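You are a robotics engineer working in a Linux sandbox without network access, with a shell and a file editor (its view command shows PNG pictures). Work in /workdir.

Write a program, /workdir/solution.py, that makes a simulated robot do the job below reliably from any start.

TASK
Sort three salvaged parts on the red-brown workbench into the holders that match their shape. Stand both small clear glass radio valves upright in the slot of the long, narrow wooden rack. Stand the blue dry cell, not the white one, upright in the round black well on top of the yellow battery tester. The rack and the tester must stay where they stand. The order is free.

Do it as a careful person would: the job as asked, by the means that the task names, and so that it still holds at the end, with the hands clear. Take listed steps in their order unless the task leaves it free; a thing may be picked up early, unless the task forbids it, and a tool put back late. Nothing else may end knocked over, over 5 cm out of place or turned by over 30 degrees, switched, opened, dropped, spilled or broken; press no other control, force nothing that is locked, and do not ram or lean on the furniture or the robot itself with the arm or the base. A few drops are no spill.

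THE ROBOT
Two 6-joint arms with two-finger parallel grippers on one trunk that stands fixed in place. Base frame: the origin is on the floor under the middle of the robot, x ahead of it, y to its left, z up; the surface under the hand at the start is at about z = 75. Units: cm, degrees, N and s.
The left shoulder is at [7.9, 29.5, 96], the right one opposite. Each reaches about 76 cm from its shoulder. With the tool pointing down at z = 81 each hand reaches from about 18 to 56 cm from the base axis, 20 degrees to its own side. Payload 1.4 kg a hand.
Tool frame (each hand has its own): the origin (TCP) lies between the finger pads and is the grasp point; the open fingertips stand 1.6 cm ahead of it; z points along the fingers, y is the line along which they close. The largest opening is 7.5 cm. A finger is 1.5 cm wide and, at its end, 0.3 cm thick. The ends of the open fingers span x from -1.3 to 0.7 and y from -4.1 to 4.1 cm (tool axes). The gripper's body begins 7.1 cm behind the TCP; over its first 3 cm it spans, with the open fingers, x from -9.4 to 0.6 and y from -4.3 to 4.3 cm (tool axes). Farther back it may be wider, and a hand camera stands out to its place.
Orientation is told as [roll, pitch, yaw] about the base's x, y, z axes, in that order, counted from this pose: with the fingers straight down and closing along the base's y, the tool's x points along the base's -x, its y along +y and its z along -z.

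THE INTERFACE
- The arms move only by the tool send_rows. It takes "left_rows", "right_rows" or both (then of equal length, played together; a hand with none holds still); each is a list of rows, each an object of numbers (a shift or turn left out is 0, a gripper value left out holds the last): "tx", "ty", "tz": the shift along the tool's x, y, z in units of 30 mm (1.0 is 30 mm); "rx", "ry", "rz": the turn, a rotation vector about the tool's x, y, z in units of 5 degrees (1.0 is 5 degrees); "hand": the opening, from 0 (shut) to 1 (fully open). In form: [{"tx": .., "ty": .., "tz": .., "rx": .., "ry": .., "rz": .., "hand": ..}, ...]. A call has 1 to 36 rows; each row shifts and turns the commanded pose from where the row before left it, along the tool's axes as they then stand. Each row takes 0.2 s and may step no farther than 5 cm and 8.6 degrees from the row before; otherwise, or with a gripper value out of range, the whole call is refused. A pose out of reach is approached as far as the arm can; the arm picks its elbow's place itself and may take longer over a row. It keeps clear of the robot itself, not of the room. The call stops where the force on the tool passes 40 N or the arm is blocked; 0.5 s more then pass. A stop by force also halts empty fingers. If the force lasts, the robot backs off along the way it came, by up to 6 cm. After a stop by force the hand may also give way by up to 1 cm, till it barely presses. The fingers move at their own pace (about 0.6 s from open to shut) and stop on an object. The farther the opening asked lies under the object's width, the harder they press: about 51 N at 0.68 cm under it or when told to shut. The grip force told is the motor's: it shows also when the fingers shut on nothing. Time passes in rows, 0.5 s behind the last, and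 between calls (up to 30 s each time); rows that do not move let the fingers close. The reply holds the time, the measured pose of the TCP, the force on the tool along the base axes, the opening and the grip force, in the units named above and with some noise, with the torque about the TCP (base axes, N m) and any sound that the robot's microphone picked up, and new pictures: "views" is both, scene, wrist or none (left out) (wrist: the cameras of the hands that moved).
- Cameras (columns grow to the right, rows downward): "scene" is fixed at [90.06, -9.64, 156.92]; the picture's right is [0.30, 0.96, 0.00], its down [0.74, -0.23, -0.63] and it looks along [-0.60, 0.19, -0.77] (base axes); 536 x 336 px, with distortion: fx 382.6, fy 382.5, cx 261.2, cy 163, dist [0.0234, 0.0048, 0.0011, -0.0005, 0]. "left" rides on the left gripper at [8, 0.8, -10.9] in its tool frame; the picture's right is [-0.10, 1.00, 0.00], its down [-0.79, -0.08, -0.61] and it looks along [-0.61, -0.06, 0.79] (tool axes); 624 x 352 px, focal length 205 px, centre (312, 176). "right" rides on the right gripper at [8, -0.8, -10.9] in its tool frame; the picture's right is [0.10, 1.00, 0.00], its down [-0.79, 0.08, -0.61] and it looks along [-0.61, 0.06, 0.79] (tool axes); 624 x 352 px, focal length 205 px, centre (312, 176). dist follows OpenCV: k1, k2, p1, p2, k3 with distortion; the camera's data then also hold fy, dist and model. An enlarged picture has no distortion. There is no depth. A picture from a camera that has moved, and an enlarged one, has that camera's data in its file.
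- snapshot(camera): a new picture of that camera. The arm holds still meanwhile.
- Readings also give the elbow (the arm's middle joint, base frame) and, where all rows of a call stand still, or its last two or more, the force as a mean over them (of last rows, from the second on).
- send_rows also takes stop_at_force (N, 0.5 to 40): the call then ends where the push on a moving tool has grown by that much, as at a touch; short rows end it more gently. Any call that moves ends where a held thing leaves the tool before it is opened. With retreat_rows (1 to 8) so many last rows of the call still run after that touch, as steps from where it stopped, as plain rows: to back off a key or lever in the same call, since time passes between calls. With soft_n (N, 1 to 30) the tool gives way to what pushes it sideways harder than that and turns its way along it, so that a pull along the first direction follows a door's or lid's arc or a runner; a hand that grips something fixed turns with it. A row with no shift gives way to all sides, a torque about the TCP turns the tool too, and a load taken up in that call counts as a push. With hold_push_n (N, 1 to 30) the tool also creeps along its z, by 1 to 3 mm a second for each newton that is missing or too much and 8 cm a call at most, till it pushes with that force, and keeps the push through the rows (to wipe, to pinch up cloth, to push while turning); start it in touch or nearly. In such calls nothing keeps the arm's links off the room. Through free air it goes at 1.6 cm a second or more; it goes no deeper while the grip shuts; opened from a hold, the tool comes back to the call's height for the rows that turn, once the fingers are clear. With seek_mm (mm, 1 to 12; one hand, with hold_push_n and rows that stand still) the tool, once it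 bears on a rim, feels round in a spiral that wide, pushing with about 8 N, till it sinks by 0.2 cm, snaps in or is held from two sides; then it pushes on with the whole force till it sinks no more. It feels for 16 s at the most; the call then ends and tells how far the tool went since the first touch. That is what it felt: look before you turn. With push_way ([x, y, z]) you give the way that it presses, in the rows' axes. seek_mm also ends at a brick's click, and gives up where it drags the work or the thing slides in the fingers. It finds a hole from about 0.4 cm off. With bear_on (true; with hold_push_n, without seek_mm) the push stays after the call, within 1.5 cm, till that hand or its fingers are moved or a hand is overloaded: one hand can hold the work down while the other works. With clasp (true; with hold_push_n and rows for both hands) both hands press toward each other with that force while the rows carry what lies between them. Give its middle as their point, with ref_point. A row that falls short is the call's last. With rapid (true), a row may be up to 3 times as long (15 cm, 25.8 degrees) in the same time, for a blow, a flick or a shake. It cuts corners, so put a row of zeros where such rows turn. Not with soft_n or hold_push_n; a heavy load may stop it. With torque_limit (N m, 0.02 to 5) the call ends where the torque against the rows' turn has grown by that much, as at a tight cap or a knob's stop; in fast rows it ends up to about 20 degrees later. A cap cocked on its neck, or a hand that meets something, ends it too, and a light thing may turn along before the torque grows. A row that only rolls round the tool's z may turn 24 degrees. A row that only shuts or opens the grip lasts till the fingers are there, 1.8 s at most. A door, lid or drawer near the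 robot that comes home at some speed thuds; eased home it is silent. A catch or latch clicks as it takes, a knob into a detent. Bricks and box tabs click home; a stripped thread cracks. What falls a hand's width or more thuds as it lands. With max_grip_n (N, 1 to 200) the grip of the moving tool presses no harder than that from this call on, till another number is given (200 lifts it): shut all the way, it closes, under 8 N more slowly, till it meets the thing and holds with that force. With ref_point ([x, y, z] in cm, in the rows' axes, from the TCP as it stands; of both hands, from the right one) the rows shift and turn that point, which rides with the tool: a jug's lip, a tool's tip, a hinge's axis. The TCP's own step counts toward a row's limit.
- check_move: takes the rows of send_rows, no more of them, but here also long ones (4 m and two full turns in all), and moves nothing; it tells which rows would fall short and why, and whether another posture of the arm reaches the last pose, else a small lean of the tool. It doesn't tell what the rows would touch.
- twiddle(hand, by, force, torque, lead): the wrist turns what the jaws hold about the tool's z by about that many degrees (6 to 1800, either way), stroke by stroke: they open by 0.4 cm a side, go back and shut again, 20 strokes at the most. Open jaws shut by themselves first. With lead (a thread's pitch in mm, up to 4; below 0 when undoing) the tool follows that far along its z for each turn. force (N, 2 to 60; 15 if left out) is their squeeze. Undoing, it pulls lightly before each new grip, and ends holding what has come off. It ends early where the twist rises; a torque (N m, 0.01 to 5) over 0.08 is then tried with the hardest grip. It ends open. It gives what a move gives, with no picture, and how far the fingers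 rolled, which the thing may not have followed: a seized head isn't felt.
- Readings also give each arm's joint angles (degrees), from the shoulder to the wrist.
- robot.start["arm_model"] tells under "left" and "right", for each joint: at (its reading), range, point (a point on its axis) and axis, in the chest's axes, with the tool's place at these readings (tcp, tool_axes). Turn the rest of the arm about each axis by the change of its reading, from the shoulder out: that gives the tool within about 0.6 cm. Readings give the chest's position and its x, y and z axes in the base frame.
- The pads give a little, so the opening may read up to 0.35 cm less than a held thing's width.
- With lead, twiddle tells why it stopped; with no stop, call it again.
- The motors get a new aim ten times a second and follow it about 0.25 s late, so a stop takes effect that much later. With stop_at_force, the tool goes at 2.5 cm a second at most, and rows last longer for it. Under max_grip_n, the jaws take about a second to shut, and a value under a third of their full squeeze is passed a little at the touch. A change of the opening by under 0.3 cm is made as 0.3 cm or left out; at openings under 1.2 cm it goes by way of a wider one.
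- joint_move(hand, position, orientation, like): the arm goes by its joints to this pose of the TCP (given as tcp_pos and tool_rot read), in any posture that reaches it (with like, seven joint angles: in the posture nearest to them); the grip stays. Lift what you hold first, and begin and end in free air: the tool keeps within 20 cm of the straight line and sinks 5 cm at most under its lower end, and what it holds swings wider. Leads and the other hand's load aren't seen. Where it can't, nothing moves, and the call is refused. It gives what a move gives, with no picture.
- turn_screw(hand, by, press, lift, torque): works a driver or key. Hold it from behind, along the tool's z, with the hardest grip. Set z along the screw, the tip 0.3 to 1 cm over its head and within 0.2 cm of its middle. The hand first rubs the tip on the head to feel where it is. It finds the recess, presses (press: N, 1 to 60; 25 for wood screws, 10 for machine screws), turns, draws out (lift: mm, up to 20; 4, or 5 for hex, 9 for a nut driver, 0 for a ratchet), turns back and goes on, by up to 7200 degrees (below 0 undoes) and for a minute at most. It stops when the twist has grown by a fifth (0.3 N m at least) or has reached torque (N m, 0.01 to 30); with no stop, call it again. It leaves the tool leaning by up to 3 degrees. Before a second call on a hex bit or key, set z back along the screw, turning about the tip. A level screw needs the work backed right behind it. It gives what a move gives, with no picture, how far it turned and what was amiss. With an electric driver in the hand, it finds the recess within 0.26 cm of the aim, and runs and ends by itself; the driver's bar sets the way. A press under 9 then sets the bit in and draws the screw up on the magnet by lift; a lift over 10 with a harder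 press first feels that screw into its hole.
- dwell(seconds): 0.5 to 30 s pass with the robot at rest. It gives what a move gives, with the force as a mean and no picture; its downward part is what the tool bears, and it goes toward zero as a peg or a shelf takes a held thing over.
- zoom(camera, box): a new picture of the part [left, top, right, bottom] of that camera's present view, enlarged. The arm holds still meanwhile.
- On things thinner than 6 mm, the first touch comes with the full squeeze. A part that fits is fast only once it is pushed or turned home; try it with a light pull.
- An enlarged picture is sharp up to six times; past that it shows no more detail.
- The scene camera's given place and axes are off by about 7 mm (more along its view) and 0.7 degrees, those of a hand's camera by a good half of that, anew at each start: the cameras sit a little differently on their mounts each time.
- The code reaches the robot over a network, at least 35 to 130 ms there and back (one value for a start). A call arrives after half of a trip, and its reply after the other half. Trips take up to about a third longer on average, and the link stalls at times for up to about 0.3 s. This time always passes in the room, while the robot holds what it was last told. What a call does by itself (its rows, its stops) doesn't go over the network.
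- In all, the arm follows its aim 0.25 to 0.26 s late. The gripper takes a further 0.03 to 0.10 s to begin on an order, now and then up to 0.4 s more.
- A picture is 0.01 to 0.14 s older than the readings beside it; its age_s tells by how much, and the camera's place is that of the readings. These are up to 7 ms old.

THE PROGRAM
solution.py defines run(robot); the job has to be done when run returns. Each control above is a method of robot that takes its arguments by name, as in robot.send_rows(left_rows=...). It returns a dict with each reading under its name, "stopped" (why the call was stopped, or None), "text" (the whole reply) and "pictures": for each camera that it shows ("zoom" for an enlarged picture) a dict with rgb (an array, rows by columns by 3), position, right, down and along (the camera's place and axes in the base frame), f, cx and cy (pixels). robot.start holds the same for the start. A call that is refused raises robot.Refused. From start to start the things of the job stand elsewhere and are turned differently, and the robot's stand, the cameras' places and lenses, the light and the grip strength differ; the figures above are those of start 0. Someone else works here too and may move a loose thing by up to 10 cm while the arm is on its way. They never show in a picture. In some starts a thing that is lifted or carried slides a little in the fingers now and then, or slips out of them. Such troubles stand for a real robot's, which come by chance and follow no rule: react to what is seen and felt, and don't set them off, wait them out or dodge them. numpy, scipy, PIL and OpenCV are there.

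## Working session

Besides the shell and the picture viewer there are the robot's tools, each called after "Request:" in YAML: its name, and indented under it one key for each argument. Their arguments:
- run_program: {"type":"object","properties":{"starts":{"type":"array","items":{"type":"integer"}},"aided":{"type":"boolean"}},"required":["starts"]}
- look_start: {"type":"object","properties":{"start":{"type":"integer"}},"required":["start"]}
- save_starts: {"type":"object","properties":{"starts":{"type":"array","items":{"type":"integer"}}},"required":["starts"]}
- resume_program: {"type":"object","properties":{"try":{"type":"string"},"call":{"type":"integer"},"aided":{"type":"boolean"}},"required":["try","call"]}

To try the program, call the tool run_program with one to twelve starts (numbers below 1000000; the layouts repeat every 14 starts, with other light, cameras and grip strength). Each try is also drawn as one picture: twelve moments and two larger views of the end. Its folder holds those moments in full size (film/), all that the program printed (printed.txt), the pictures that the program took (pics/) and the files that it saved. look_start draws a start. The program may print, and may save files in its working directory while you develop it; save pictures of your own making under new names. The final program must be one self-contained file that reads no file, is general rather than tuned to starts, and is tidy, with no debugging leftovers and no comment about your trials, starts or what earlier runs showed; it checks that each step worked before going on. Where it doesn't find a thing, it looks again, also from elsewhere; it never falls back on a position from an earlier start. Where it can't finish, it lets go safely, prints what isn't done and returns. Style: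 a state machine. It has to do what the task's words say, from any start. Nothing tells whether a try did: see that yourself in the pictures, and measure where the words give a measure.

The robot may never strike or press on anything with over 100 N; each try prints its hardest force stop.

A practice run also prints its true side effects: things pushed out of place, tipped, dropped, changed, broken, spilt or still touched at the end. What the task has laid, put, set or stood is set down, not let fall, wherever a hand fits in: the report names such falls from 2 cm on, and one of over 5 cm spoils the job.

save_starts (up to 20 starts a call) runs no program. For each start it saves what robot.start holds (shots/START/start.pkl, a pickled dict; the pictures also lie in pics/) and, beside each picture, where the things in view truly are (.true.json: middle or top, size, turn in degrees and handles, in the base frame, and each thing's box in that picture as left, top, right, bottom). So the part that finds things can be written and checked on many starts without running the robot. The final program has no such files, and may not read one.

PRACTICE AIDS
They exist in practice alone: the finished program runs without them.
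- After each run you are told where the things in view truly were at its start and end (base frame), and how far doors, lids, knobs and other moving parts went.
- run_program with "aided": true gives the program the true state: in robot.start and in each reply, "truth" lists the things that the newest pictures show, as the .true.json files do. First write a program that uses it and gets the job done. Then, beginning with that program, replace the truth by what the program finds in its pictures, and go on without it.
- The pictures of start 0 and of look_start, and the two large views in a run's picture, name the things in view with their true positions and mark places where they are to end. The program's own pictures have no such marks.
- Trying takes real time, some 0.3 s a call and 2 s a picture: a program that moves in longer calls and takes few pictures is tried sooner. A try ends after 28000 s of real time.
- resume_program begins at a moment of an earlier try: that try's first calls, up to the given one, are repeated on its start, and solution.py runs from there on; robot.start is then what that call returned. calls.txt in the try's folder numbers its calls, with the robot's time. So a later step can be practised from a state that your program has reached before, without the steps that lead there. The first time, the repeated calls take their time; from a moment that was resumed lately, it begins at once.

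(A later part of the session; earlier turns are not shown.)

```bash
cd /workdir; ls; wc -l src/*; cat src/a_head.py src/b_shapes.py src/c_view.py
```

```text
__pycache__
dev
pics
runs
shots
solution.py
src
src_v1
start0
   64 src/a_head.py
  119 src/b_shapes.py
  218 src/c_view.py
  179 src/d_arm.py
  164 src/e_things.py
  149 src/f_plan.py
  127 src/g_load.py
  314 src/h_job.py
 1334 total
"""Stand two radio valves in their rack and the blue dry cell in the tester's well.

Lengths are in cm and angles in degrees. Things are found by matching the outlines of
simple solid models to enlarged pictures. The arms are too soft to be placed by their
readings alone, so each grasp and each insertion is steered by what the hand camera sees.
"""
from dataclasses import dataclass, field
from enum import Enum, auto
from itertools import product

import cv2
import numpy as np
from scipy.spatial.transform import Rotation

UP = np.array([0.0, 0.0, 1.0])
BENCH_Z = 75.0


def norm(v, **kwargs):
    return np.linalg.norm(v, axis=-1, **kwargs)


def unit(v):
    return v / np.maximum(norm(v, keepdims=True), 1e-9)


def turn(vector):
    """The rotation matrix of a rotation vector."""
    return cv2.Rodrigues(np.radians(np.asarray(vector, float)))[0]


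def turn_vector(matrix):
    return Rotation.from_matrix(matrix).as_rotvec(degrees=True)


def grid(*axes):
    return np.stack(np.meshgrid(*axes, indexing="ij"), -1).reshape(-1, len(axes)).astype(float)


def span(reach, step):
    count = int(round(reach / step))
    return np.arange(-count, count + 1) * step


@dataclass
class Pose:
    p: np.ndarray
    R: np.ndarray = field(default_factory=lambda: np.eye(3))

    def __call__(self, points):
        return np.asarray(points, float) @ self.R.T + self.p

    def __matmul__(self, other):
        return Pose(self(other.p), self.R @ other.R)

    def inverse(self):
        return Pose(-self.R.T @ self.p, self.R.T)

    def shifted(self, shift):
        return Pose(self.p + shift, self.R)

    @property
    def axis(self):
        return self.R[:, 2]


# ---------------------------------------------------------------- models of the things

class Shape:
    """A model whose outline, seen from `eye`, is rows of point, tangent and weight.
    It is matched to the picture's `tone`; if `signed`, that is higher inside the outline."""

    signed = False
    grain = 0.1

    def tone(self, rgb):
        return rgb

    def outline(self, eye, spacing):
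        return np.vstack(list(self.strokes(eye, spacing)))

    @staticmethod
    def line(a, b, weight, spacing):
        a, b = np.array(a, float), np.array(b, float)
        count = max(1, round(norm(b - a) / spacing))
        t = (np.arange(count)[:, None] + 0.5) / count
        return np.c_[a + t * (b - a), np.tile(unit(b - a), (count, 1)), np.full(count, weight)]

    @staticmethod
    def arc(r, z, middle, half, weight, spacing):
        count = max(1, round(2 * half * r / spacing))
        a = middle + half * ((2 * np.arange(count) + 1) / count - 1)
        c, s, one = np.cos(a), np.sin(a), np.ones(count)
        return np.c_[r * c, r * s, z * one, -s, c, 0 * one, weight * one]


class Lathe(Shape):
    """Solids of revolution. A profile runs from foot to top; each of its rows holds a
    radius, a height, the weight of the rim there and that of the wall above the rim."""

    def __init__(self, *profiles):
        self.profiles = profiles

    def strokes(self, eye, spacing):
        distance, bearing = np.hypot(eye[0], eye[1]), np.arctan2(eye[1], eye[0])
        for profile in self.profiles:
            below = 0.0
            for (r, z, rim, wall), (r1, z1, *_) in zip(profile, profile[1:]):
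                cosine = (r + (r1 - r) * (eye[2] - z) / max(z1 - z, 1e-6)) / max(distance, 1e-6)
                half = np.arccos(np.clip(cosine, -1, 1))
                if rim and max(half, below) > 0:
                    yield self.arc(r, z, bearing, max(half, below), rim, spacing)
                if wall and 0 < half < np.pi:
                    for a in (bearing - half, bearing + half):
                        c, s = np.cos(a), np.sin(a)
                        yield self.line((r * c, r * s, z), (r1 * c, r1 * s, z1), wall, spacing)
                below = half


class Sunk(Shape):
    """What shows of a model that stands `depth` deep in a holder."""

    def __init__(self, shape, depth):
        self.shape, self.depth = shape, depth

    def strokes(self, eye, spacing):
        return (rows[rows[:, 2] > self.depth] for rows in self.shape.strokes(eye, spacing))


class Block(Shape):
    """A wooden box with rounded edges, of which only the silhouette is used."""

    signed = True
    grain = 0.25

    def __init__(self, size, rounding):
        self.half, self.rounding = np.array(size) / 2, rounding

    def tone(self, rgb):
        """Higher on tan wood than on the red-brown top, in shade as in glare."""
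        r, g, b = np.moveaxis(rgb, -1, 0)
        return (150 * np.minimum((g - b - 0.37 * (r - b)) / (r + 25), 0.12))[..., None]

    def strokes(self, eye, spacing):
        centre, core, axes = self.half[2] * UP, self.half - self.rounding, np.eye(3)
        for i, first, second in product(range(3), (-1, 1), (-1, 1)):
            j, k = (i + 1) % 3, (i + 2) % 3
            middle = centre + first * core[j] * axes[j] + second * core[k] * axes[k]
            if ((eye - middle)[j] * first > 0) != ((eye - middle)[k] * second > 0):
                out = unit(np.cross(axes[i], eye - middle))
                sense = np.sign(out @ (middle - centre))
                middle, arm = middle + sense * self.rounding * out, sense * core[i] * axes[i]
                yield self.line(middle - arm, middle + arm, 1.0 if i == 0 else 2.5, spacing)


class Fingers(Shape):
    """The silhouettes of both fingers' ends in the tool frame, at a given opening."""

    RIDGE = np.array([(0.7, 0.93, -2.0), (0.7, 0.55, -0.17), (0.7, 0.24, 1.55),
                      (0.62, 0, 1.57), (-0.55, 0, 1.57), (-3.26, 0, -2.0)])
    WEIGHTS = (1, 1, 4, 1, 1)

    def __init__(self, opening):
        self.opening = opening

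    def strokes(self, eye, spacing):
        for side in (-1, 1):
            points = (self.RIDGE + [0, self.opening / 2, 0]) * [1, side, 1]
            for a, b, weight in zip(points, points[1:], self.WEIGHTS):
                yield self.line(a, b, weight, spacing)


VALVE_SHAPE = Lathe(  # base, glass, plate and getter
    [(0.997, 0.0, 1.5, 1.5), (0.997, 0.77, 1.0, 0), (0, 0.77)],
    [(1.063, 0.91, 0, 0.8), (1.063, 4.5)],
    [(0.644, 1.62, 0, 0.6), (0.644, 3.64)],
    [(0.885, 4.36, 1.0, 0.5), (0.603, 5.01, 0.7, 0), (0, 5.01)])
CELL_SHAPE = Lathe(  # can, top and nub
    [(0.707, 0.1, 1.5, 1.0), (0.707, 4.84, 1.0, 0), (0.626, 4.91)],
    [(0.626, 4.91, 1.0, 0), (0, 4.91)],
    [(0.222, 4.91, 2.0, 2.0), (0.222, 5.07, 2.0, 0), (0, 5.07)])
WELL_SHAPE = Lathe([(1.382, 0.0, 1.0, 1.0), (1.382, 1.614, 1.0, 0), (0.878, 1.614, 1.0, 0), (0, 1.614)])
RACK_SHAPE = Block((19.0, 4.05, 1.89), 0.25)


# ---------------------------------------------------------------- matching models to pictures

BLOCK = 4.0


def sample(image, uv):
    uv = uv.astype(np.float32)
    return cv2.remap(image, uv[..., 0], uv[..., 1], cv2.INTER_LINEAR, borderMode=cv2.BORDER_REPLICATE)


def cache_per_view(method):
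    def cached(view, *key):
        if (method, key) not in view.cache:
            view.cache[method, key] = method(view, *key)
        return view.cache[method, key]
    return cached


@dataclass
class Match:
    pose: Pose
    score: float


class View:
    """One undistorted picture with the pose of its camera."""

    def __init__(self, picture):
        axes = np.array([picture[key] for key in ("right", "down", "along")], float).T
        self.camera = Pose(np.array(picture["position"], float), Rotation.from_matrix(axes).as_matrix())
        self.f, self.centre = picture["f"], np.array([picture["cx"], picture["cy"]]) - 0.5
        self.rgb = picture["rgb"].astype(np.float32)
        self.size = np.array(self.rgb.shape[1::-1])
        self.hidden = np.zeros(self.rgb.shape[:2], np.uint8)
        self.share = 0.6  # how much of an outline has to show for a full score
        self.cache = {}

    def project(self, points):
        local = (points - self.camera.p) @ self.camera.R
        return self.centre + self.f * local[..., :2] / np.maximum(local[..., 2:], 1.0)

    def inside(self, uv, margin=2):
        return np.all((uv > margin) & (uv < self.size - 1 - margin), -1)

    def scale(self, point):
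        """Pixels per cm at a point."""
        return self.f / max((point - self.camera.p) @ self.camera.axis, 1.0)

    def colours(self, points):
        """The red, green and blue values seen at points in space."""
        return sample(self.rgb, self.project(points)[None])[0].T

    def hide(self, points):
        """Leave what these points enclose out of later fits."""
        cv2.fillConvexPoly(self.hidden, cv2.convexHull(self.project(points).round().astype(np.int32)), 1)

    def trace(self, shape, pose, spacing):
        """A model's outline as points in space, pixels, normals in the picture and weights."""
        rows = shape.outline(pose.inverse()(self.camera.p), spacing)
        points = pose(rows[:, :3])
        uv = self.project(points)
        along = self.project(points + 0.01 * rows[:, 3:6] @ pose.R.T) - uv
        weight = rows[:, 6] * np.minimum(norm(along) / (0.01 * self.scale(pose.p)), 1.0)
        return points, uv, unit(along)[:, ::-1] * [1, -1], weight

    @cache_per_view
    def toned(self, shape, blur):
        return shape.tone(cv2.GaussianBlur(self.rgb, (0, 0), blur))

    def edge_peaks(self, shape, uv, normal, reach):
        """Along each normal: where the colour steps lie, and how clear they are (0 to 1)."""
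        t = np.arange(-reach - 2, reach + 3)
        across = uv[:, None] + t[:, None] * normal[:, None]
        along = (normal[:, ::-1] * [1, -1])[:, None]
        image = self.toned(shape, 0.8)
        left, middle, right = (np.atleast_3d(sample(image, across + k * along)) for k in (-1.5, 0, 1.5))
        profile = (left + middle + right) / 3
        step = profile[:, 2:] - profile[:, :-2]
        step = np.maximum(step[..., 0], 0) if shape.signed else norm(step)
        before, here, after = step[:, :-2], step[:, 1:-1], step[:, 2:]
        offset = t[2:-2] + 0.5 * (before - after) / np.minimum(before - 2 * here + after, -1e-3)
        floor = 4 + 0.06 * profile[:, 2:-2].max(-1)
        sideways = norm(right - left)[:, 2:-2]
        clarity = here ** 2 / (here ** 2 + floor ** 2 + sideways ** 2)
        return offset, clarity * ((here > before) & (here >= after))

    def fit(self, shape, pose, shift_sd, tilt_sd, capture=0.15):
        """Refine a pose till the model's outline lies on the picture's edges. The standard
        deviations say how far the pose may stray from the given one."""
        stiffness = np.diag(np.r_[np.broadcast_to(shift_sd, 3), np.broadcast_to(tilt_sd, 3)] ** -2.0)
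        scale, start, score = self.scale(pose.p), pose, 0.0
        noise = 0.5 + 0.012 * scale
        for width in np.geomspace(max(capture * scale, 1.3 * noise), 1.3 * noise, 5):
            points, uv, normal, weight = self.trace(shape, pose, 1.3 * shape.grain)
            total = weight.sum()
            weight = weight * self.inside(uv) * (sample(self.hidden, uv[None])[0] == 0)
            if weight.sum() < 0.4 * self.share * total:
                return Match(start, 0.0)
            offset, clarity = self.edge_peaks(shape, uv, normal, int(3 * width) + 1)
            arms = points - pose.p
            moves = [np.broadcast_to(e, arms.shape) for e in np.eye(3)]
            moves += [np.cross(np.radians(e), arms) for e in np.eye(3)]
            slope = np.stack([np.sum((self.project(points + 0.01 * m) - uv) * normal, -1) for m in moves], -1) / 0.01
            strayed, change = np.r_[pose.p - start.p, turn_vector(pose.R @ start.R.T)], np.zeros(6)
            for _ in range(4):
                pull = clarity * np.exp(-0.5 * ((offset - (slope @ change)[:, None]) / width) ** 2)
                best = np.arange(len(uv)), pull.argmax(1)
                w = weight * pull[best] * 25 / (total * noise ** 2)
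                change = np.linalg.solve((slope.T * w) @ slope + stiffness,
                                         (slope.T * w) @ offset[best] - stiffness @ strayed)
            pose = Pose(pose.p + change[:3], turn(change[3:]) @ pose.R)
            score = weight @ pull[best] / max(weight.sum(), self.share * total)
        return Match(pose, float(score))

    @cache_per_view
    def edge_field(self, shape, blur):
        """Edge normals that fade where edges are faint; of doubled angle unless signed."""
        image = self.toned(shape, blur)
        image = image / 80 if shape.signed else np.log(image + 30)
        gx, gy = (np.atleast_3d(cv2.Sobel(image, cv2.CV_32F, *d)) * (blur / 8) for d in ((1, 0), (0, 1)))
        xx, yy, xy = (gx * gx).sum(2), (gy * gy).sum(2), (gx * gy).sum(2)
        power = (xx + yy + 0.07 ** 2)[..., None]
        return np.dstack([gx, gy]) / np.sqrt(power) if shape.signed else np.dstack([xx - yy, 2 * xy]) / power

    def sweep(self, shape, pose, shifts, step):
        """How well the outline lies on edges for each shift of the pose, shifts `step` apart."""
        edges = self.edge_field(shape, max(0.8, round(step * self.scale(pose.p)) / 2))
        points, _, normal, weight = self.trace(shape, pose, 3 * step)
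        if not shape.signed:
            normal = np.c_[normal[:, 0] ** 2 - normal[:, 1] ** 2, 2 * normal[:, 0] * normal[:, 1]]
        wanted = (normal * weight[:, None] / weight.sum()).astype(np.float32).ravel()
        local = ((points - self.camera.p) @ self.camera.R).astype(np.float32)
        scores = []
        for chunk in np.array_split((shifts @ self.camera.R).astype(np.float32), len(shifts) // 8000 + 1):
            x, y, z = (chunk[:, k, None] + local[:, k] for k in range(3))
            z = np.float32(self.f) / np.maximum(z, 1)
            u, v = x * z + float(self.centre[0]), y * z + float(self.centre[1])
            scores.append(cv2.remap(edges, u, v, cv2.INTER_LINEAR).reshape(len(chunk), -1) @ wanted)
        return np.concatenate(scores)

    def seek(self, shape, pose, reach, turns=((0, 0, 0),), shift_sd=3.0, tilt_sd=3.0):
        """Find a model within `reach` of a pose in all directions, trying each of the turns."""
        step, (points, uv, *_) = shape.grain, self.trace(shape, pose, 0.5)
        ray = unit(points.mean(0) - self.camera.p)
        across = unit(np.cross(ray, self.camera.R[:, 1]))
        depth_step = step * self.f / norm(uv.std(0)) / 1.7
        depths = span(reach, depth_step / 1.5)
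        shifts = grid(depths, span(reach, step), span(reach, step))
        shifts = shifts @ np.array([ray, across, np.cross(across, ray)])
        starts = []
        for vector in turns:
            turned = Pose(pose.p, turn(vector) @ pose.R)
            scores = self.sweep(shape, turned, shifts, step).reshape(len(depths), -1)
            best = shifts.reshape(len(depths), -1, 3)[np.arange(len(depths)), scores.argmax(1)]
            starts += [Match(turned.shifted(shift), score) for shift, score in zip(best, scores.max(1))]
        starts = sorted(starts, key=lambda m: -m.score)[:7]
        fits = [self.fit(shape, start.pose, shift_sd, tilt_sd, 1.5 * step) for start in starts]
        return max(fits, key=lambda m: m.score)

    def scan(self, shape, places, turns, count):
        """The best matches of a model among places on one level, given as blocks' centres."""
        step = 1.5 * shape.grain
        shifts = np.pad(grid(span(BLOCK / 2, step), span(BLOCK / 2, step)), ((0, 0), (0, 1)))
        starts = []
        for place, R in product(places[self.inside(self.project(places), -10)], turns):
            scores = self.sweep(shape, Pose(place, R), shifts, step)
            starts.append(Match(Pose(place + shifts[scores.argmax()], R), scores.max()))
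        return apart(sorted(starts, key=lambda m: -m.score)[:4 * count], 1.0)[:count]


def apart(matches, distance):
    """The matches, best first, without those that lie near a better one."""
    kept = []
    for match in sorted(matches, key=lambda m: -m.score):
        if all(norm(match.pose.p - other.pose.p) > distance for other in kept):
            kept.append(match)
    return kept


def stitch(pictures):
    """Join enlarged pictures of one camera into one."""
    f = min(p["f"] for p in pictures)
    corners = [(np.array([(0, 0), p["rgb"].shape[1::-1]]) - (p["cx"], p["cy"])) * f / p["f"] for p in pictures]
    low, high = np.min(corners, (0, 1)), np.max(corners, (0, 1))
    canvas = np.zeros((*np.ceil(high - low).astype(int)[::-1], 3), np.uint8)
    for picture, corner in zip(pictures, corners):
        k = f / picture["f"]
        warp = np.c_[k * np.eye(2), corner[0] - low + (k - 1) / 2]
        cv2.warpAffine(picture["rgb"], warp, canvas.shape[1::-1], canvas, borderMode=cv2.BORDER_TRANSPARENT)
    return dict(pictures[0], rgb=canvas, f=f, cx=-low[0], cy=-low[1])


class Camera:
    """Takes enlarged pictures; `wide` stands for the camera's whole present view."""

    def __init__(self, robot, name):
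        self.robot, self.name = robot, name
        self.wide = View(robot.start["pictures"][name])

    def enlarge(self, middle, power):
        size = self.wide.size / power
        low = np.clip(middle - size / 2, 0, self.wide.size - size)
        box = [int(v) for v in (*low, *(low + size))]
        return self.robot.zoom(camera=self.name, box=box)["pictures"]["zoom"]

    def look(self, points, limit=6.0):
        """A view that just holds the points, enlarged `limit` times at the most."""
        uv = np.clip(self.wide.project(points), 0, self.wide.size)
        power = np.clip(min(self.wide.size / (np.ptp(uv, axis=0) + 6)), 1.05, limit)
        return View(self.enlarge((uv.min(0) + uv.max(0)) / 2, power))

    def overview(self, places):
        """An enlarged view of all those parts of the picture in which places lie."""
        uv = self.wide.project(places)
        tiles = np.unique((3 * uv[self.wide.inside(uv)] / self.wide.size).astype(int), axis=0)
        return View(stitch([self.enlarge((tile + 0.5) / 3 * self.wide.size, 2.8) for tile in tiles]))
```

```bash
cd /workdir; cat src/d_arm.py src/e_things.py
```

```text
# ---------------------------------------------------------------- arms

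FULL_OPENING = 7.5
CRUISE_Z = BENCH_Z + 13
FINGERS_DOWN = np.diag([-1.0, 1.0, -1.0])
HAND_CAMERA = (8.0, 0.0, -10.9)


def tool_rotation(yaw, lean):
    """Fingers that lean by `lean` from straight down toward the bearing `yaw`."""
    return turn(yaw * UP) @ turn([0, -lean, 0]) @ FINGERS_DOWN


def between(a, b, t):
    return Pose(a.p + t * (b.p - a.p), turn(t * turn_vector(b.R @ a.R.T)) @ a.R)


def difference(a, b):
    """The shift and the turn that lead from pose b to pose a."""
    return np.r_[a.p - b.p, turn_vector(a.R @ b.R.T)]


class Linkage:
    """An arm's geometry. Its joints: bearing, shoulder, elbow, wrist pitch, swing and roll."""

    LOW = np.array([-140, -25, -155, -98, -80, -110])
    HIGH = np.array([140, 170, 0, 68, 80, 110])

    def __init__(self, model, chest):
        points, axes = np.array(model["point"]) + chest, np.array(model["axis"])
        wrist = points[5] + axes[5] * ((points[6] - points[5]) @ axes[5])
        self.base = np.r_[points[0, :2], points[1, 2]]
        self.offset = norm(points[1] - self.base)
        self.links = norm(np.diff([points[1], points[3], points[4], wrist], axis=0))
        self.wrist = np.array(model["tool_axes"]) @ (wrist - model["tcp"] - chest)

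    def pose(self, joints):
        bearing, pitches = turn(joints[0] * UP), np.cumsum(joints[1:4])
        angles = np.radians(pitches)
        wrist = self.base + bearing @ [self.offset + self.links @ np.cos(angles), 0, self.links @ np.sin(angles)]
        R = tool_rotation(joints[0], pitches[2] + 90) @ turn([-joints[4], 0, 0]) @ turn(joints[5] * UP)
        return Pose(wrist - R @ self.wrist, R)

    def solve(self, pose):
        """The joint angles for a tool pose, and how much farther the arm could stretch."""
        x, y, z = pose(self.wrist) - self.base
        bearing = np.arctan2(y, x)
        R = turn(-np.degrees(bearing) * UP) @ pose.R
        pitch = np.arctan2(R[2, 2], R[0, 2])
        upper, fore, last = self.links
        x, z = np.hypot(x, y) - self.offset - last * np.cos(pitch), z - last * np.sin(pitch)
        elbow = -np.arccos(np.clip((x * x + z * z - upper ** 2 - fore ** 2) / (2 * upper * fore), -1, 1))
        shoulder = np.arctan2(z, x) - np.arctan2(fore * np.sin(elbow), upper + fore * np.cos(elbow))
        pitch = (pitch - shoulder - elbow + np.pi) % (2 * np.pi) - np.pi
        joints = [bearing, shoulder, elbow, pitch, np.arcsin(np.clip(R[1, 2], -1, 1)), np.arctan2(R[1, 0], R[1, 1])]
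        return np.degrees(joints), upper + fore - np.hypot(x, z)

    def slack(self, pose):
        """The reach to spare at a pose; below zero where the arm cannot take it."""
        joints, slack = self.solve(pose)
        clear_of_trunk = min(pose.p[0] - 18, pose(HAND_CAMERA)[0] - 13) > self.base[0]
        return slack if clear_of_trunk and np.all((joints > self.LOW) & (joints < self.HIGH)) else -1.0

    def bearing(self, point):
        return np.degrees(np.arctan2(*(point - self.base)[1::-1]))


class Arm:
    """One arm with its gripper and camera. Every move starts from the last reading."""

    PLAY = np.array([0.18, 0.75, 0.38, 0.33, 0.24, 0.16])  # how far friction keeps each joint off its aim

    def __init__(self, robot, side):
        self.robot, self.side = robot, side
        self.linkage = Linkage(robot.start["arm_model"][side], np.array(robot.start["chest position"]))
        self.read(robot.start)
        self.strain = np.zeros(6)  # where each joint's aim lies within its play, -1 to 1
        self.camera = Camera(robot, side)
        self.mount = self.true_mount = self.pose.inverse() @ self.camera.wide.camera
        self.calibrated = False
        self.sign = np.sign(self.linkage.base[1])
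        self.home = Pose(self.linkage.base + [22, 8 * self.sign, 4], tool_rotation(20 * self.sign, 5))

    def read(self, reply):
        rotation = Rotation.from_euler("xyz", reply[f"{self.side}_tool_rot"], degrees=True)
        self.pose = Pose(np.array(reply[f"{self.side}_tcp_pos"], float), rotation.as_matrix() @ FINGERS_DOWN)
        self.opening = reply[f"{self.side}_grip_width"]

    def send(self, aims, opening=None, **options):
        """Command a run of poses; False if the robot stopped it."""
        rows = []
        for before, aim in zip([self.pose, *aims], aims):
            step = before.inverse() @ aim
            row = dict(zip(("tx", "ty", "tz", "rx", "ry", "rz"), [*step.p / 3, *turn_vector(step.R) / 5]))
            if opening is not None:
                row["hand"] = min(opening / FULL_OPENING, 1.0)
            rows.append({key: float(value) for key, value in row.items()})
            moved = self.linkage.solve(aim)[0] - self.linkage.solve(before)[0]
            self.strain = np.clip(self.strain + moved / self.PLAY, -1, 1)
        for first in range(0, len(rows), 36):
            reply = self.robot.send_rows(**{f"{self.side}_rows": rows[first:first + 36]}, **options)
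            self.read(reply)
            if reply["stopped"]:
                return False
        return True

    def grip(self, opening, **options):
        return self.send([self.pose] * 3, opening, **options)

    def travel(self, *goals, opening=None, step=1.4, rest=5):
        """Go along straight lines, no joint hurried; False if the arm does not arrive."""
        aims, t = [], np.linspace(0, 1, 25)
        for start, goal in zip((self.pose, *goals), goals):
            joints = np.array([self.linkage.solve(between(start, goal, s))[0] for s in t])
            swings = (abs(np.diff(joints, axis=0)) / [1.3, 1.3, 1.3, 1.8, 1.8, 2.5]).max(1)
            effort = np.r_[0, np.cumsum(np.maximum(swings, max(norm(goal.p - start.p), 0.1) * t[1]) / step)]
            marks = np.linspace(0, effort[-1], int(effort[-1]) + 2)[1:]
            aims += [between(start, goal, s) for s in np.interp(marks, effort, t)]
        return self.send(aims + aims[-1:] * rest, opening) and norm(self.pose.p - goals[-1].p) < 3

    def nudge(self, point, shift, rotation):
        """Shift a point of the tool by a little, roughly keeping `rotation`.

        A joint that reverses must first be taken through its play, which is inexact. So the
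        joints that need not reverse are preferred, at the price of a slight tilt."""
        joints, held = self.linkage.solve(self.pose)[0], Pose(self.pose.inverse()(point))
        here = self.linkage.pose(joints) @ held
        slope = np.array([difference(self.linkage.pose(joints + 0.1 * e) @ held, here) for e in np.eye(6)]).T / 0.1
        weights = 1 / np.array([0.03, 0.03, 0.06, 1.0, 1.0, 1.0])
        A = np.vstack([slope * weights[:, None], np.eye(6) / 2.5])
        b = np.r_[np.r_[shift, np.clip(turn_vector(rotation @ here.R.T), -1.5, 1.5)] * weights, np.zeros(6)]
        options = []
        for used in grid(*[(0, 1)] * 6):
            move = np.linalg.lstsq(A * used, b, rcond=None)[0] * used
            take_up = (np.sign(move) - self.strain) * self.PLAY * used
            options.append((np.sum((A @ move - b) ** 2) + np.sum((0.2 * A * take_up) ** 2), move + 0.9 * take_up))
        move = min(options, key=lambda option: option[0])[1]
        goal = self.pose @ self.linkage.pose(joints).inverse() @ self.linkage.pose(joints + move)
        count = 1 + int(abs(move).max() / 1.2)
        return self.send([between(self.pose, goal, (k + 1) / count) for k in range(count)] + [goal] * 2)

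    def rise(self, height):
        """Lift the tool straight up to a height, if it is lower."""
        lack = height - self.pose.p[2]
        return lack < 0.5 or self.travel(self.pose.shifted(lack * UP), rest=0)

    def descend(self, goal):
        """Go over a pose without losing height, then down to it."""
        return self.travel(goal.shifted(max(self.pose.p[2] - goal.p[2], 0) * UP), goal, rest=8)

    def park(self):
        if norm(self.pose.p - self.home.p) > 3:
            self.rise(CRUISE_Z + 2)
            self.travel(self.home, step=2.2, rest=0)

    def placed(self, view):
        """Put a view of the hand camera where that camera truly sits on the gripper."""
        self.pose = view.camera @ self.mount.inverse()
        view.camera = self.pose @ self.true_mount
        return view

    def look(self, points):
        self.camera.wide.camera = self.pose @ self.true_mount
        return self.placed(self.camera.look(points, 4.0))

    def overview(self, places):
        self.camera.wide.camera = self.pose @ self.true_mount
        return self.placed(self.camera.overview(places))

    def calibrate(self):
        """Find from the open fingertips how the camera sits on the gripper."""
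        if not self.calibrated:
            half = self.opening / 2 + 1.5
            view = self.look(self.pose(grid([0.7], [-half, half], [-2.5, 3.5])))
            match = view.seek(Fingers(self.opening), self.pose, 1.4, shift_sd=1.0, tilt_sd=0.3)
            if match.score > 0.55:
                self.true_mount, self.calibrated = match.pose.inverse() @ view.camera, True


# ---------------------------------------------------------------- the things of the job

def drum(radius, foot, top, count=12):
    """Points round the two ends of an upright cylinder."""
    angles, heights = grid(np.arange(count) * 2 * np.pi / count, [foot, top]).T
    return np.c_[radius * np.cos(angles), radius * np.sin(angles), heights]


def is_bare(view, place):
    """Whether no edge shows around a place."""
    patch = view.colours(place + grid(span(3.5, 0.35), span(3.5, 0.35), [0]))
    patch = cv2.GaussianBlur(np.log(patch.T.reshape(21, 21, 3) + 20), (0, 0), 0.8)
    return max(abs(patch[2:] - patch[:-2]).max(), abs(patch[:, 2:] - patch[:, :-2]).max()) < 0.35


def is_yellow(r, g, b):
    return (g > 0.72 * r) & (b < 0.75 * g) & (r > 0.85 * g) & (g > 70)


def flank(view, pose, radius, foot, top):
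    """The colours on the side of a cylinder that faces the camera."""
    eye = pose.inverse()(view.camera.p)
    angles, heights = grid(np.arctan2(eye[1], eye[0]) + span(0.8, 0.2), np.linspace(foot, top, 8)).T
    return view.colours(pose(np.c_[radius * np.cos(angles), radius * np.sin(angles), heights]))


def ground_red(view, pose):
    return np.percentile(view.colours(pose(drum(2.0, 0, 0)))[0], 70) + 1


def looks_like_valve(view, pose):
    """A valve's base is darker than the bench around it."""
    return np.median(flank(view, pose, 1.0, 0.2, 0.6)[0]) < 0.75 * ground_red(view, pose)


def looks_like_blue_cell(view, pose):
    """The lighter a cell's wrap looks, the bluer it has to be."""
    r, _, b = flank(view, pose, 0.7, 0.6, 4.3)
    lightness = np.percentile(r, 30) / ground_red(view, pose)
    return np.percentile((b - r) / (b + r + 1), 85) > 0.3 * (lightness - 0.45)


def looks_like_white_cell(view, pose):
    return not looks_like_blue_cell(view, pose)


def looks_like_well(view, pose):
    return is_yellow(*view.colours(pose(drum(2.0, 0, 0)))).mean() > 0.3


def looks_like_rack(view, pose):
    r, g, b = view.colours(pose(grid(span(8, 1), span(1, 1), [1.0])))
    return np.mean((r > g) & (g > b) & (g - b < 0.75 * (r - b))) > 0.6


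@dataclass(frozen=True, eq=False)
class Kind:
    """What is known beforehand of a thing. Heights count from its origin."""

    name: str
    shape: Shape
    looks_right: object
    least_score: float
    radius: float
    height: float
    level: float = BENCH_Z  # the height of its origin
    length: float = 0.0  # of its middle line along x
    grip_height: float = 0.0  # parts only
    floor: float = 0.0  # holders only
    tolerance: float = 0.0  # holders only: how well a part must be centred before it is lowered

    @property
    def depth(self):
        return self.height - self.floor

    def hull(self, margin=0.0):
        points = drum(self.radius + margin, -margin, self.height + margin)
        return points + np.sign(points[:, :1].round(6)) * [self.length / 2, 0, 0]


VALVE = Kind("valve", VALVE_SHAPE, looks_like_valve, 0.45, 1.05, 5.5, grip_height=3.8)
CELL = Kind("blue cell", CELL_SHAPE, looks_like_blue_cell, 0.5, 0.7, 5.0, grip_height=4.05)
WHITE_CELL = Kind("white cell", CELL_SHAPE, looks_like_white_cell, 0.55, 0.7, 5.0)
WELL = Kind("tester's well", WELL_SHAPE, looks_like_well, 0.55, 1.4, 1.6, level=BENCH_Z + 3, tolerance=0.09)
RACK = Kind("rack", RACK_SHAPE, looks_like_rack, 0.55, 2.2, 1.8, length=15.5, floor=0.5, tolerance=0.18)
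BARE_SPOT = Kind("bench", None, None, 0, 0, 0, tolerance=0.5)
HOLDER_OF = {VALVE: RACK, CELL: WELL}
WANTED = {RACK: 1, WELL: 1, VALVE: 2, CELL: 1}


@dataclass(eq=False)
class Thing:
    kind: Kind
    pose: Pose
    body: tuple = ()  # posts that cover what it stands on

    def tops(self):
        """Points along the middle line of its top."""
        return self.pose(grid(span(self.kind.length / 2, 1.5), [0], [self.kind.height]))

    def posts(self):
        """Upright cylinders that cover the thing: rows of x, y, radius and top."""
        return np.array([*((x, y, self.kind.radius, top) for x, y, top in self.tops()), *self.body])

    def encloses(self, point):
        """Whether a point lies over this holder's opening."""
        x, y, _ = self.pose.inverse()(point)
        return np.hypot(max(abs(x) - self.kind.length / 2, 0), y) < self.kind.radius - 0.6


def levelled(pose, z):
    return Pose(np.r_[pose.p[:2], z], turn(np.degrees(np.arctan2(pose.R[1, 0], pose.R[0, 0])) * UP))


def tester_body(view, well):
    """Posts that cover the yellow case around the well."""
    offsets = grid(span(9, 1.5), span(9, 1.5), [0])
    points = well(offsets[norm(offsets) < 9.5])
    return tuple((x, y, 0.8, WELL.level + 0.5) for x, y, _ in points[is_yellow(*view.colours(points))])


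def recognise(kind, camera, view, places, count, known):
    """Up to `count` things of a kind, away from those known: scan an overview, then confirm
    each in a close view. A hand camera's height and tilt are less sure than a fixed one's."""
    turns = [turn(yaw * UP) for yaw in (range(0, 180, 6) if kind.length else [0])]
    if isinstance(camera, Arm):
        lifts, leeway = (-2.5, 0, 2.5), ([1, 1, 2.0], 3.0)
    else:
        lifts, leeway = (0,), ([1, 1, 0.4], [0.7, 0.7, 4])
    starts = [match for lift in lifts
              for match in view.scan(kind.shape, places + (kind.level - BENCH_Z + lift) * UP, turns, 12)]
    fits = [view.fit(kind.shape, start.pose, *leeway, 1.5 * kind.shape.grain) for start in starts]
    fits = [m for m in fits if m.score > 0.75 * kind.least_score and kind.looks_right(view, m.pose)
            and all(norm((m.pose.p - thing.pose.p)[:2]) > 3.5 for thing in known)]
    found = []
    for match in apart(fits, 1.8 + kind.length / 2)[:count + 3]:
        close = camera.look(match.pose(kind.hull(1.5)))
        match = close.fit(kind.shape, match.pose, *leeway, 1.5 * kind.shape.grain)
        if match.score > kind.least_score and kind.looks_right(close, match.pose):
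            found.append(match)
        if sum(m.score > kind.least_score + 0.1 for m in found) >= count:
            break
    return [Thing(kind, levelled(m.pose, kind.level), tester_body(view, m.pose) if kind is WELL else ())
            for m in apart(found, 1.8)[:count]]


def sight(arm, kind, pose, reach, blind_spots=()):
    """The pose of a thing within reach of where it is expected, by a hand camera; else None."""
    view = arm.look(pose(kind.hull(reach)))
    for points in blind_spots:
        view.hide(points)
    turns = grid([0], [0], [-4, 0, 4] if kind.length else [0])
    match = view.seek(kind.shape, pose, reach, turns)
    return match.pose if match.score > 0.9 * kind.least_score and kind.looks_right(view, match.pose) else None


def stands(camera, kind, pose, reach, depth):
    """Whether a camera shows a part upright near a pose, its foot `depth` deep in a holder."""
    view = camera.look(pose(kind.hull(reach)))
    match = view.seek(Sunk(kind.shape, depth), pose, reach, shift_sd=0.5, tilt_sd=5.0)
    least = kind.least_score + (-0.05 if isinstance(camera, Arm) else 0.05)
    return match.score > least and match.pose.axis @ UP > 0.94
```

```bash
cd /workdir; cat src/f_plan.py src/g_load.py
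```

```text
# ---------------------------------------------------------------- choosing arm, lean and seat

LEANS = (20, 25, 30, 35, 40, 44, 48, 52, 56)
SPARE_OPENING = 2.6
SHARED_REACH = np.array([48.0, 0.0, BENCH_Z])  # where both arms work well


def gripper_balls(opening):
    """Balls that cover the fingers, the palm and the camera: rows of tool x, y, z and radius."""
    finger = np.array([(0.5, 0.15, 1.4, 0.2), (-0.5, 0.15, 1.4, 0.2), (0.3, 0.3, 0, 0.35), (-1.3, 0.3, 0, 0.35),
                       (0.2, 0.5, -2, 0.5), (0, 0.8, -4, 0.8), (-0.4, 1.0, -6.5, 1.1)]) + [0, opening / 2, 0, 0]
    body = [(-1, y, -8.5, 1.7) for y in (-3, 0, 3)] + [(4, 0, -12, 1.2), (*HAND_CAMERA, 2.4)]
    return np.vstack([finger, finger * [1, -1, 1, 1], body])


def gaps(points, posts):
    """The distance of each point from each post."""
    aside = norm(points[:, None, :2] - posts[:, :2]) - posts[:, 2]
    return np.hypot(np.maximum(aside, 0), np.maximum(points[:, None, 2] - posts[:, 3], 0))


def in_sight(pose, points):
    """Whether the hand camera has the points in its picture, with the tool at a pose."""
    x, y, z = (pose.inverse()(points) - HAND_CAMERA).T
    return (x < 0) & (abs(y) < 1.4 * (0.79 * z - 0.61 * x))


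def lookout(arm, pose, thing, height):
    """A pose over `pose` from which the hand camera has all of a thing in view: drawn back,
    or where the arm has no room for that, leaning less."""
    ahead, feet = unit(pose.axis * [1, 1, 0]), thing.tops() - thing.kind.height * UP
    for less in range(0, 40, 8):
        raised = Pose(np.r_[pose.p[:2], height], pose.R @ turn([0, less, 0]))
        rays, steepest = feet - raised(HAND_CAMERA), np.arccos(-raised.axis[2]) + np.radians(10)
        drawn = raised.shifted(-ahead * np.clip(max(-rays[:, 2] * np.tan(steepest) - rays @ ahead), 0, 18))
        if arm.linkage.slack(drawn) > 0:
            return drawn
    return Pose(raised.p, pose.R)


@dataclass
class Stance:
    """A tool pose for taking or setting a part, and how awkward it is."""

    cost: float = np.inf
    pose: Pose = None


@dataclass(eq=False)
class Move:
    """One part's way from where it stands to a seat."""

    cost: float = np.inf
    arm: Arm = None
    part: Thing = None
    pick: Pose = None
    holder: Thing = None
    seat: np.ndarray = None  # where the part's foot is to stand, in the holder's axes
    place: Pose = None
    confirmed: bool = False

    def result(self):
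        return Thing(self.part.kind, Pose(self.holder.pose(self.seat)))


def cheapest(options):
    return min(options, key=lambda option: option.cost, default=Move())


class Planner:
    """Plans among `things`. `shunned` holds arms with the poses at which they had trouble."""

    def __init__(self, arms, things, bare, shunned):
        self.arms, self.things, self.bare, self.shunned = arms, things, bare, shunned

    def obstacles(self, part):
        bench = np.array([[0, 0, 1e3, BENCH_Z]])
        return [bench] + [thing.posts() for thing in self.things if thing is not part]

    def stance(self, arm, kind, foot, lean, opening, obstacles, landmarks):
        """The least awkward way to hold an upright part at `foot` with this lean, and with
        most of the landmarks in sight."""
        balls, posts = gripper_balls(opening), np.vstack(obstacles)
        groups = np.cumsum([0] + [len(o) for o in obstacles[:-1]])
        options = [Stance()]
        for swing in span(60, 12):
            pose = Pose(foot + kind.grip_height * UP, tool_rotation(arm.linkage.bearing(foot) + swing, lean))
            slack = min(arm.linkage.slack(pose.shifted(rise * UP)) for rise in (0, 8))
            if slack < 0.5:
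                continue
            room = np.minimum.reduceat((gaps(pose(balls[:, :3]), posts) - balls[:, 3:]).min(0), groups)
            if room.min() < 0.3:
                continue
            line_of_sight = np.linspace(pose(HAND_CAMERA), foot + 2 * UP, 10)
            cost = (np.sum(3 * np.maximum(2.2 - room, 0) ** 2)
                    + 3 * max(1.5 - gaps(line_of_sight, posts[posts[:, 3] > foot[2] + 4]).min(initial=9), 0)
                    + 12 * max(0.65 - in_sight(pose.shifted(4 * UP), landmarks).mean(), 0)
                    + (max(6.5 - slack, 0) / 2) ** 2 + (swing / 40) ** 2 + ((lean - 24) / 25) ** 2
                    + 4 * (arm.linkage.slack(pose.shifted([-2, 0, 0])) < 0)
                    + 4 * sum(other is arm and np.all(abs(difference(old, pose)) < [3, 3, 3, 14, 14, 14])
                              for other, old in self.shunned))
            options.append(Stance(cost, pose))
        return cheapest(options)

    def transfer(self, part, targets, obstacles):
        """The best way to carry a part to one of the targets: holder, seat and added cost."""
        kind, width, moves = part.kind, 2 * part.kind.radius, []
        for arm, lean in product(self.arms, LEANS):
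            pick = self.stance(arm, kind, part.pose.p, lean, width + SPARE_OPENING, obstacles, part.tops())
            for holder, seat, extra in targets if pick.pose else ():
                place = self.stance(arm, kind, holder.pose(seat), lean, width + 1, obstacles, holder.tops())
                moves.append(Move(pick.cost + place.cost + extra, arm, part, pick.pose, holder, seat, place.pose))
        return cheapest(moves)

    def seats(self, kind):
        """The free seats of the holder for this kind of part, as targets."""
        seats = []
        for holder in (thing for thing in self.things if thing.kind is HOLDER_OF[kind]):
            taken = [thing.pose.p for thing in self.things if thing.kind is kind and holder.encloses(thing.pose.p)]
            for along in span(6, 1.5) if holder.kind.length else [0.0]:
                seat = np.array([along, 0, holder.kind.floor])
                room = min((norm(holder.pose(seat) - p) for p in taken), default=np.inf)
                if room > 4.2:
                    seats.append((holder, seat, 0.1 * abs(abs(along) - 3) + 0.3 * max(7 - room, 0)))
        return seats

    def spots(self, near):
        """Bare spots among the things, and so well on the bench; the nearest to a point first."""
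        outline = cv2.convexHull(np.float32([thing.pose.p[:2] for thing in self.things]))
        room = gaps(self.bare, np.vstack([thing.posts() for thing in self.things])).min(1)
        spots = [spot for spot in self.bare[room > 5] if cv2.pointPolygonTest(outline, tuple(spot[:2]), True) > -4]
        return sorted(spots, key=lambda spot: norm(spot - near))

    def direct(self, part):
        return self.transfer(part, self.seats(part.kind), self.obstacles(part))

    def relay(self, part):
        """A first leg to a bare spot, from which the part is easier to bring to its holder."""
        seats, obstacles, moves = self.seats(part.kind), self.obstacles(part), []
        for spot in self.spots(SHARED_REACH)[:8] if seats else ():
            onward = self.transfer(Thing(part.kind, Pose(spot)), seats[::2], obstacles).cost
            moves.append(self.transfer(part, [(Thing(BARE_SPOT, Pose(spot)), np.zeros(3), onward + 5)], obstacles))
        return cheapest(moves)

    def best(self, parts):
        move = cheapest(self.direct(part) for part in parts)
        return move if move.cost < 14 else cheapest([move] + [self.relay(part) for part in parts])


# ---------------------------------------------------------------- a part in the hand

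class Load:
    """A gripped part. `held` is its pose in the tool frame."""

    FINGER = np.array([(0.9, -0.1, 1.8), (0.9, 0.5, 1.8), (0.9, 2.2, -6.5), (-3, -0.1, -2), (-7, -0.1, -6.5)])

    def __init__(self, arm, kind, seen):
        """The pads centre and square the part that was `seen` between them."""
        self.arm, self.kind = arm, kind
        seen = arm.pose.inverse() @ seen
        axis = unit(seen.axis * [1, 0, 1])
        foot = seen(kind.grip_height * UP) * [1, 0, 1] - kind.grip_height * axis
        self.held = self.taken = Pose(foot, np.c_[np.cross([0, 1, 0], axis), [0, 1, 0], axis])

    @property
    def pose(self):
        return self.arm.pose @ self.held

    def present(self):
        return abs(self.arm.opening - 2 * self.kind.radius + 0.1) < 0.45

    def merit(self, match):
        """A tilt in the fingers is believed only on clear evidence."""
        tilt = np.degrees(np.arcsin(min(norm(np.cross(match.pose.axis, self.taken.axis)), 1)))
        return match.score - min(0.012 * tilt, 0.16)

    def watch(self, sunk=0.0):
        """Follow the part if it slides or tilts; `sunk` is how much of it a holder hides."""
        view, shape = self.arm.look(self.pose(self.kind.hull(1.0))), self.kind.shape
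        view.camera = self.arm.true_mount
        match = view.fit(Sunk(shape, sunk) if sunk > 0 else shape, self.held, 0.08, 0.7, 0.12)
        if sunk <= 0:
            reach, tilts = (0.8, span(12, 6)) if match.score > 0.5 else (1.8, span(36, 6))
            fresh = [view.seek(shape, self.held, reach, grid([0], turns, [0]), [1, 0.2, 1], [1, 3, 1])
                     for turns in ([0], tilts[tilts != 0])]
            match = max([match, *fresh], key=lambda m: self.merit(m) + 0.04 * (m is match))
        if match.score > 0.8 * self.kind.least_score:
            self.held = match.pose

    def blind_spots(self):
        """What the fingers and the part hide from the hand camera."""
        finger = self.FINGER + [0, self.arm.opening / 2, 0]
        return [self.arm.pose(finger), self.arm.pose(finger * [1, -1, 1]), self.pose(self.kind.hull(0.12))]


class Descent:
    """A load on its way down to a seat. `height` and `miss` tell where its foot is seen, over
    the rim and beside the seat; `pressed` is how far it has been pushed without following."""

    MOST_STEPS = 70

    def __init__(self, load, holder, seat, rotation):
        self.load, self.arm, self.kind = load, load.arm, holder.kind
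        self.holder, self.rotation = holder.pose, rotation
        self.mouth = np.r_[seat[:2], holder.kind.height]
        self.bias = np.zeros(3)  # what contact has shown the camera to be off by
        self.height, self.miss, self.pressed = 2.5, np.zeros(2), 0.0
        self.entered, self.steps = False, 0

    @property
    def foot(self):
        return self.load.pose.p + self.bias

    @property
    def blocked(self):
        return self.pressed > (0.85 if self.kind is BARE_SPOT else 0.55)

    @property
    def seated(self):
        """Whether it bears on the floor; the nearer that looks, the less push is asked as proof."""
        if self.kind is BARE_SPOT:
            return self.blocked
        over = self.height + self.kind.depth
        return self.entered and over < 0.7 and self.pressed >= np.interp(over, (-0.3, 0.1, 0.5), (0, 0.2, 0.55))

    def upright(self):
        """The tool rotation nearest to the planned one at which the part stands upright."""
        lean = np.cross(self.rotation @ self.load.held.axis, self.holder.axis)
        return turn(unit(lean) * max(np.degrees(np.arcsin(min(norm(lean), 1))) - 1.5, 0)) @ self.rotation

    def hover(self):
        self.rotation = self.upright()
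        goal = Pose(self.holder(self.mouth + self.height * UP) - self.rotation @ self.load.held.p, self.rotation)
        return self.arm.descend(goal) and self.measure(0.0)

    def step(self, drop, centre):
        """Lower the foot, or raise it, centring it meanwhile if so told. False on trouble."""
        self.steps += 1
        shift = self.holder.R @ np.r_[-self.miss * centre, -drop]
        moved = self.arm.nudge(self.foot, shift, self.upright() if centre else self.arm.pose.R)
        return moved and self.measure(drop) and self.steps < self.MOST_STEPS

    def measure(self, drop):
        if not self.load.present():
            return False
        self.load.watch(0.0 if self.kind is BARE_SPOT else max(drop, 0) - self.height + 0.15)
        if self.kind is not BARE_SPOT and not self.watch_holder() and self.height > -0.5:
            return False
        x, y, height = self.holder.inverse()(self.foot) - self.mouth
        self.miss = np.array([x - np.clip(x, -1, 1) if self.kind.length else x, y])
        self.pressed = max(self.pressed + drop - (self.height - height) - 0.08, 0) if drop > 0 else 0.0
        self.height, self.entered = height, height < -0.15 and (self.entered or norm(self.miss) < 0.6)
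        return True

    def watch_holder(self):
        """Renew the holder's pose. A long one may show no end, so it is not let jump lengthwise."""
        view, shape = self.arm.look(self.holder(self.kind.hull(1.0))), self.kind.shape
        for points in self.load.blind_spots():
            view.hide(points)
        view.share = 0.3 if self.kind.length else view.share
        fresh = view.seek(shape, self.holder, 1.0, shift_sd=1.0, tilt_sd=2.0).pose
        if self.kind.length:
            fresh = fresh.shifted(fresh.R[:, 0] * fresh.inverse()(self.holder.p)[0])
        match, fresh = (view.fit(shape, pose, 0.4, 1.0, 3 * shape.grain) for pose in (self.holder, fresh))
        match = fresh if fresh.score > match.score + 0.04 else match
        if match.score < 0.75 * self.kind.least_score:
            return False
        self.holder = match.pose
        return True

    def learn_from_rim(self):
        """A foot that looks centred but rests on the rim is nearer or farther than it looks."""
        ray = unit(self.foot - self.arm.pose(HAND_CAMERA))
        self.bias += ray * np.clip(self.height / max(-ray @ self.holder.axis, 0.4), -0.17, 0.17)
```

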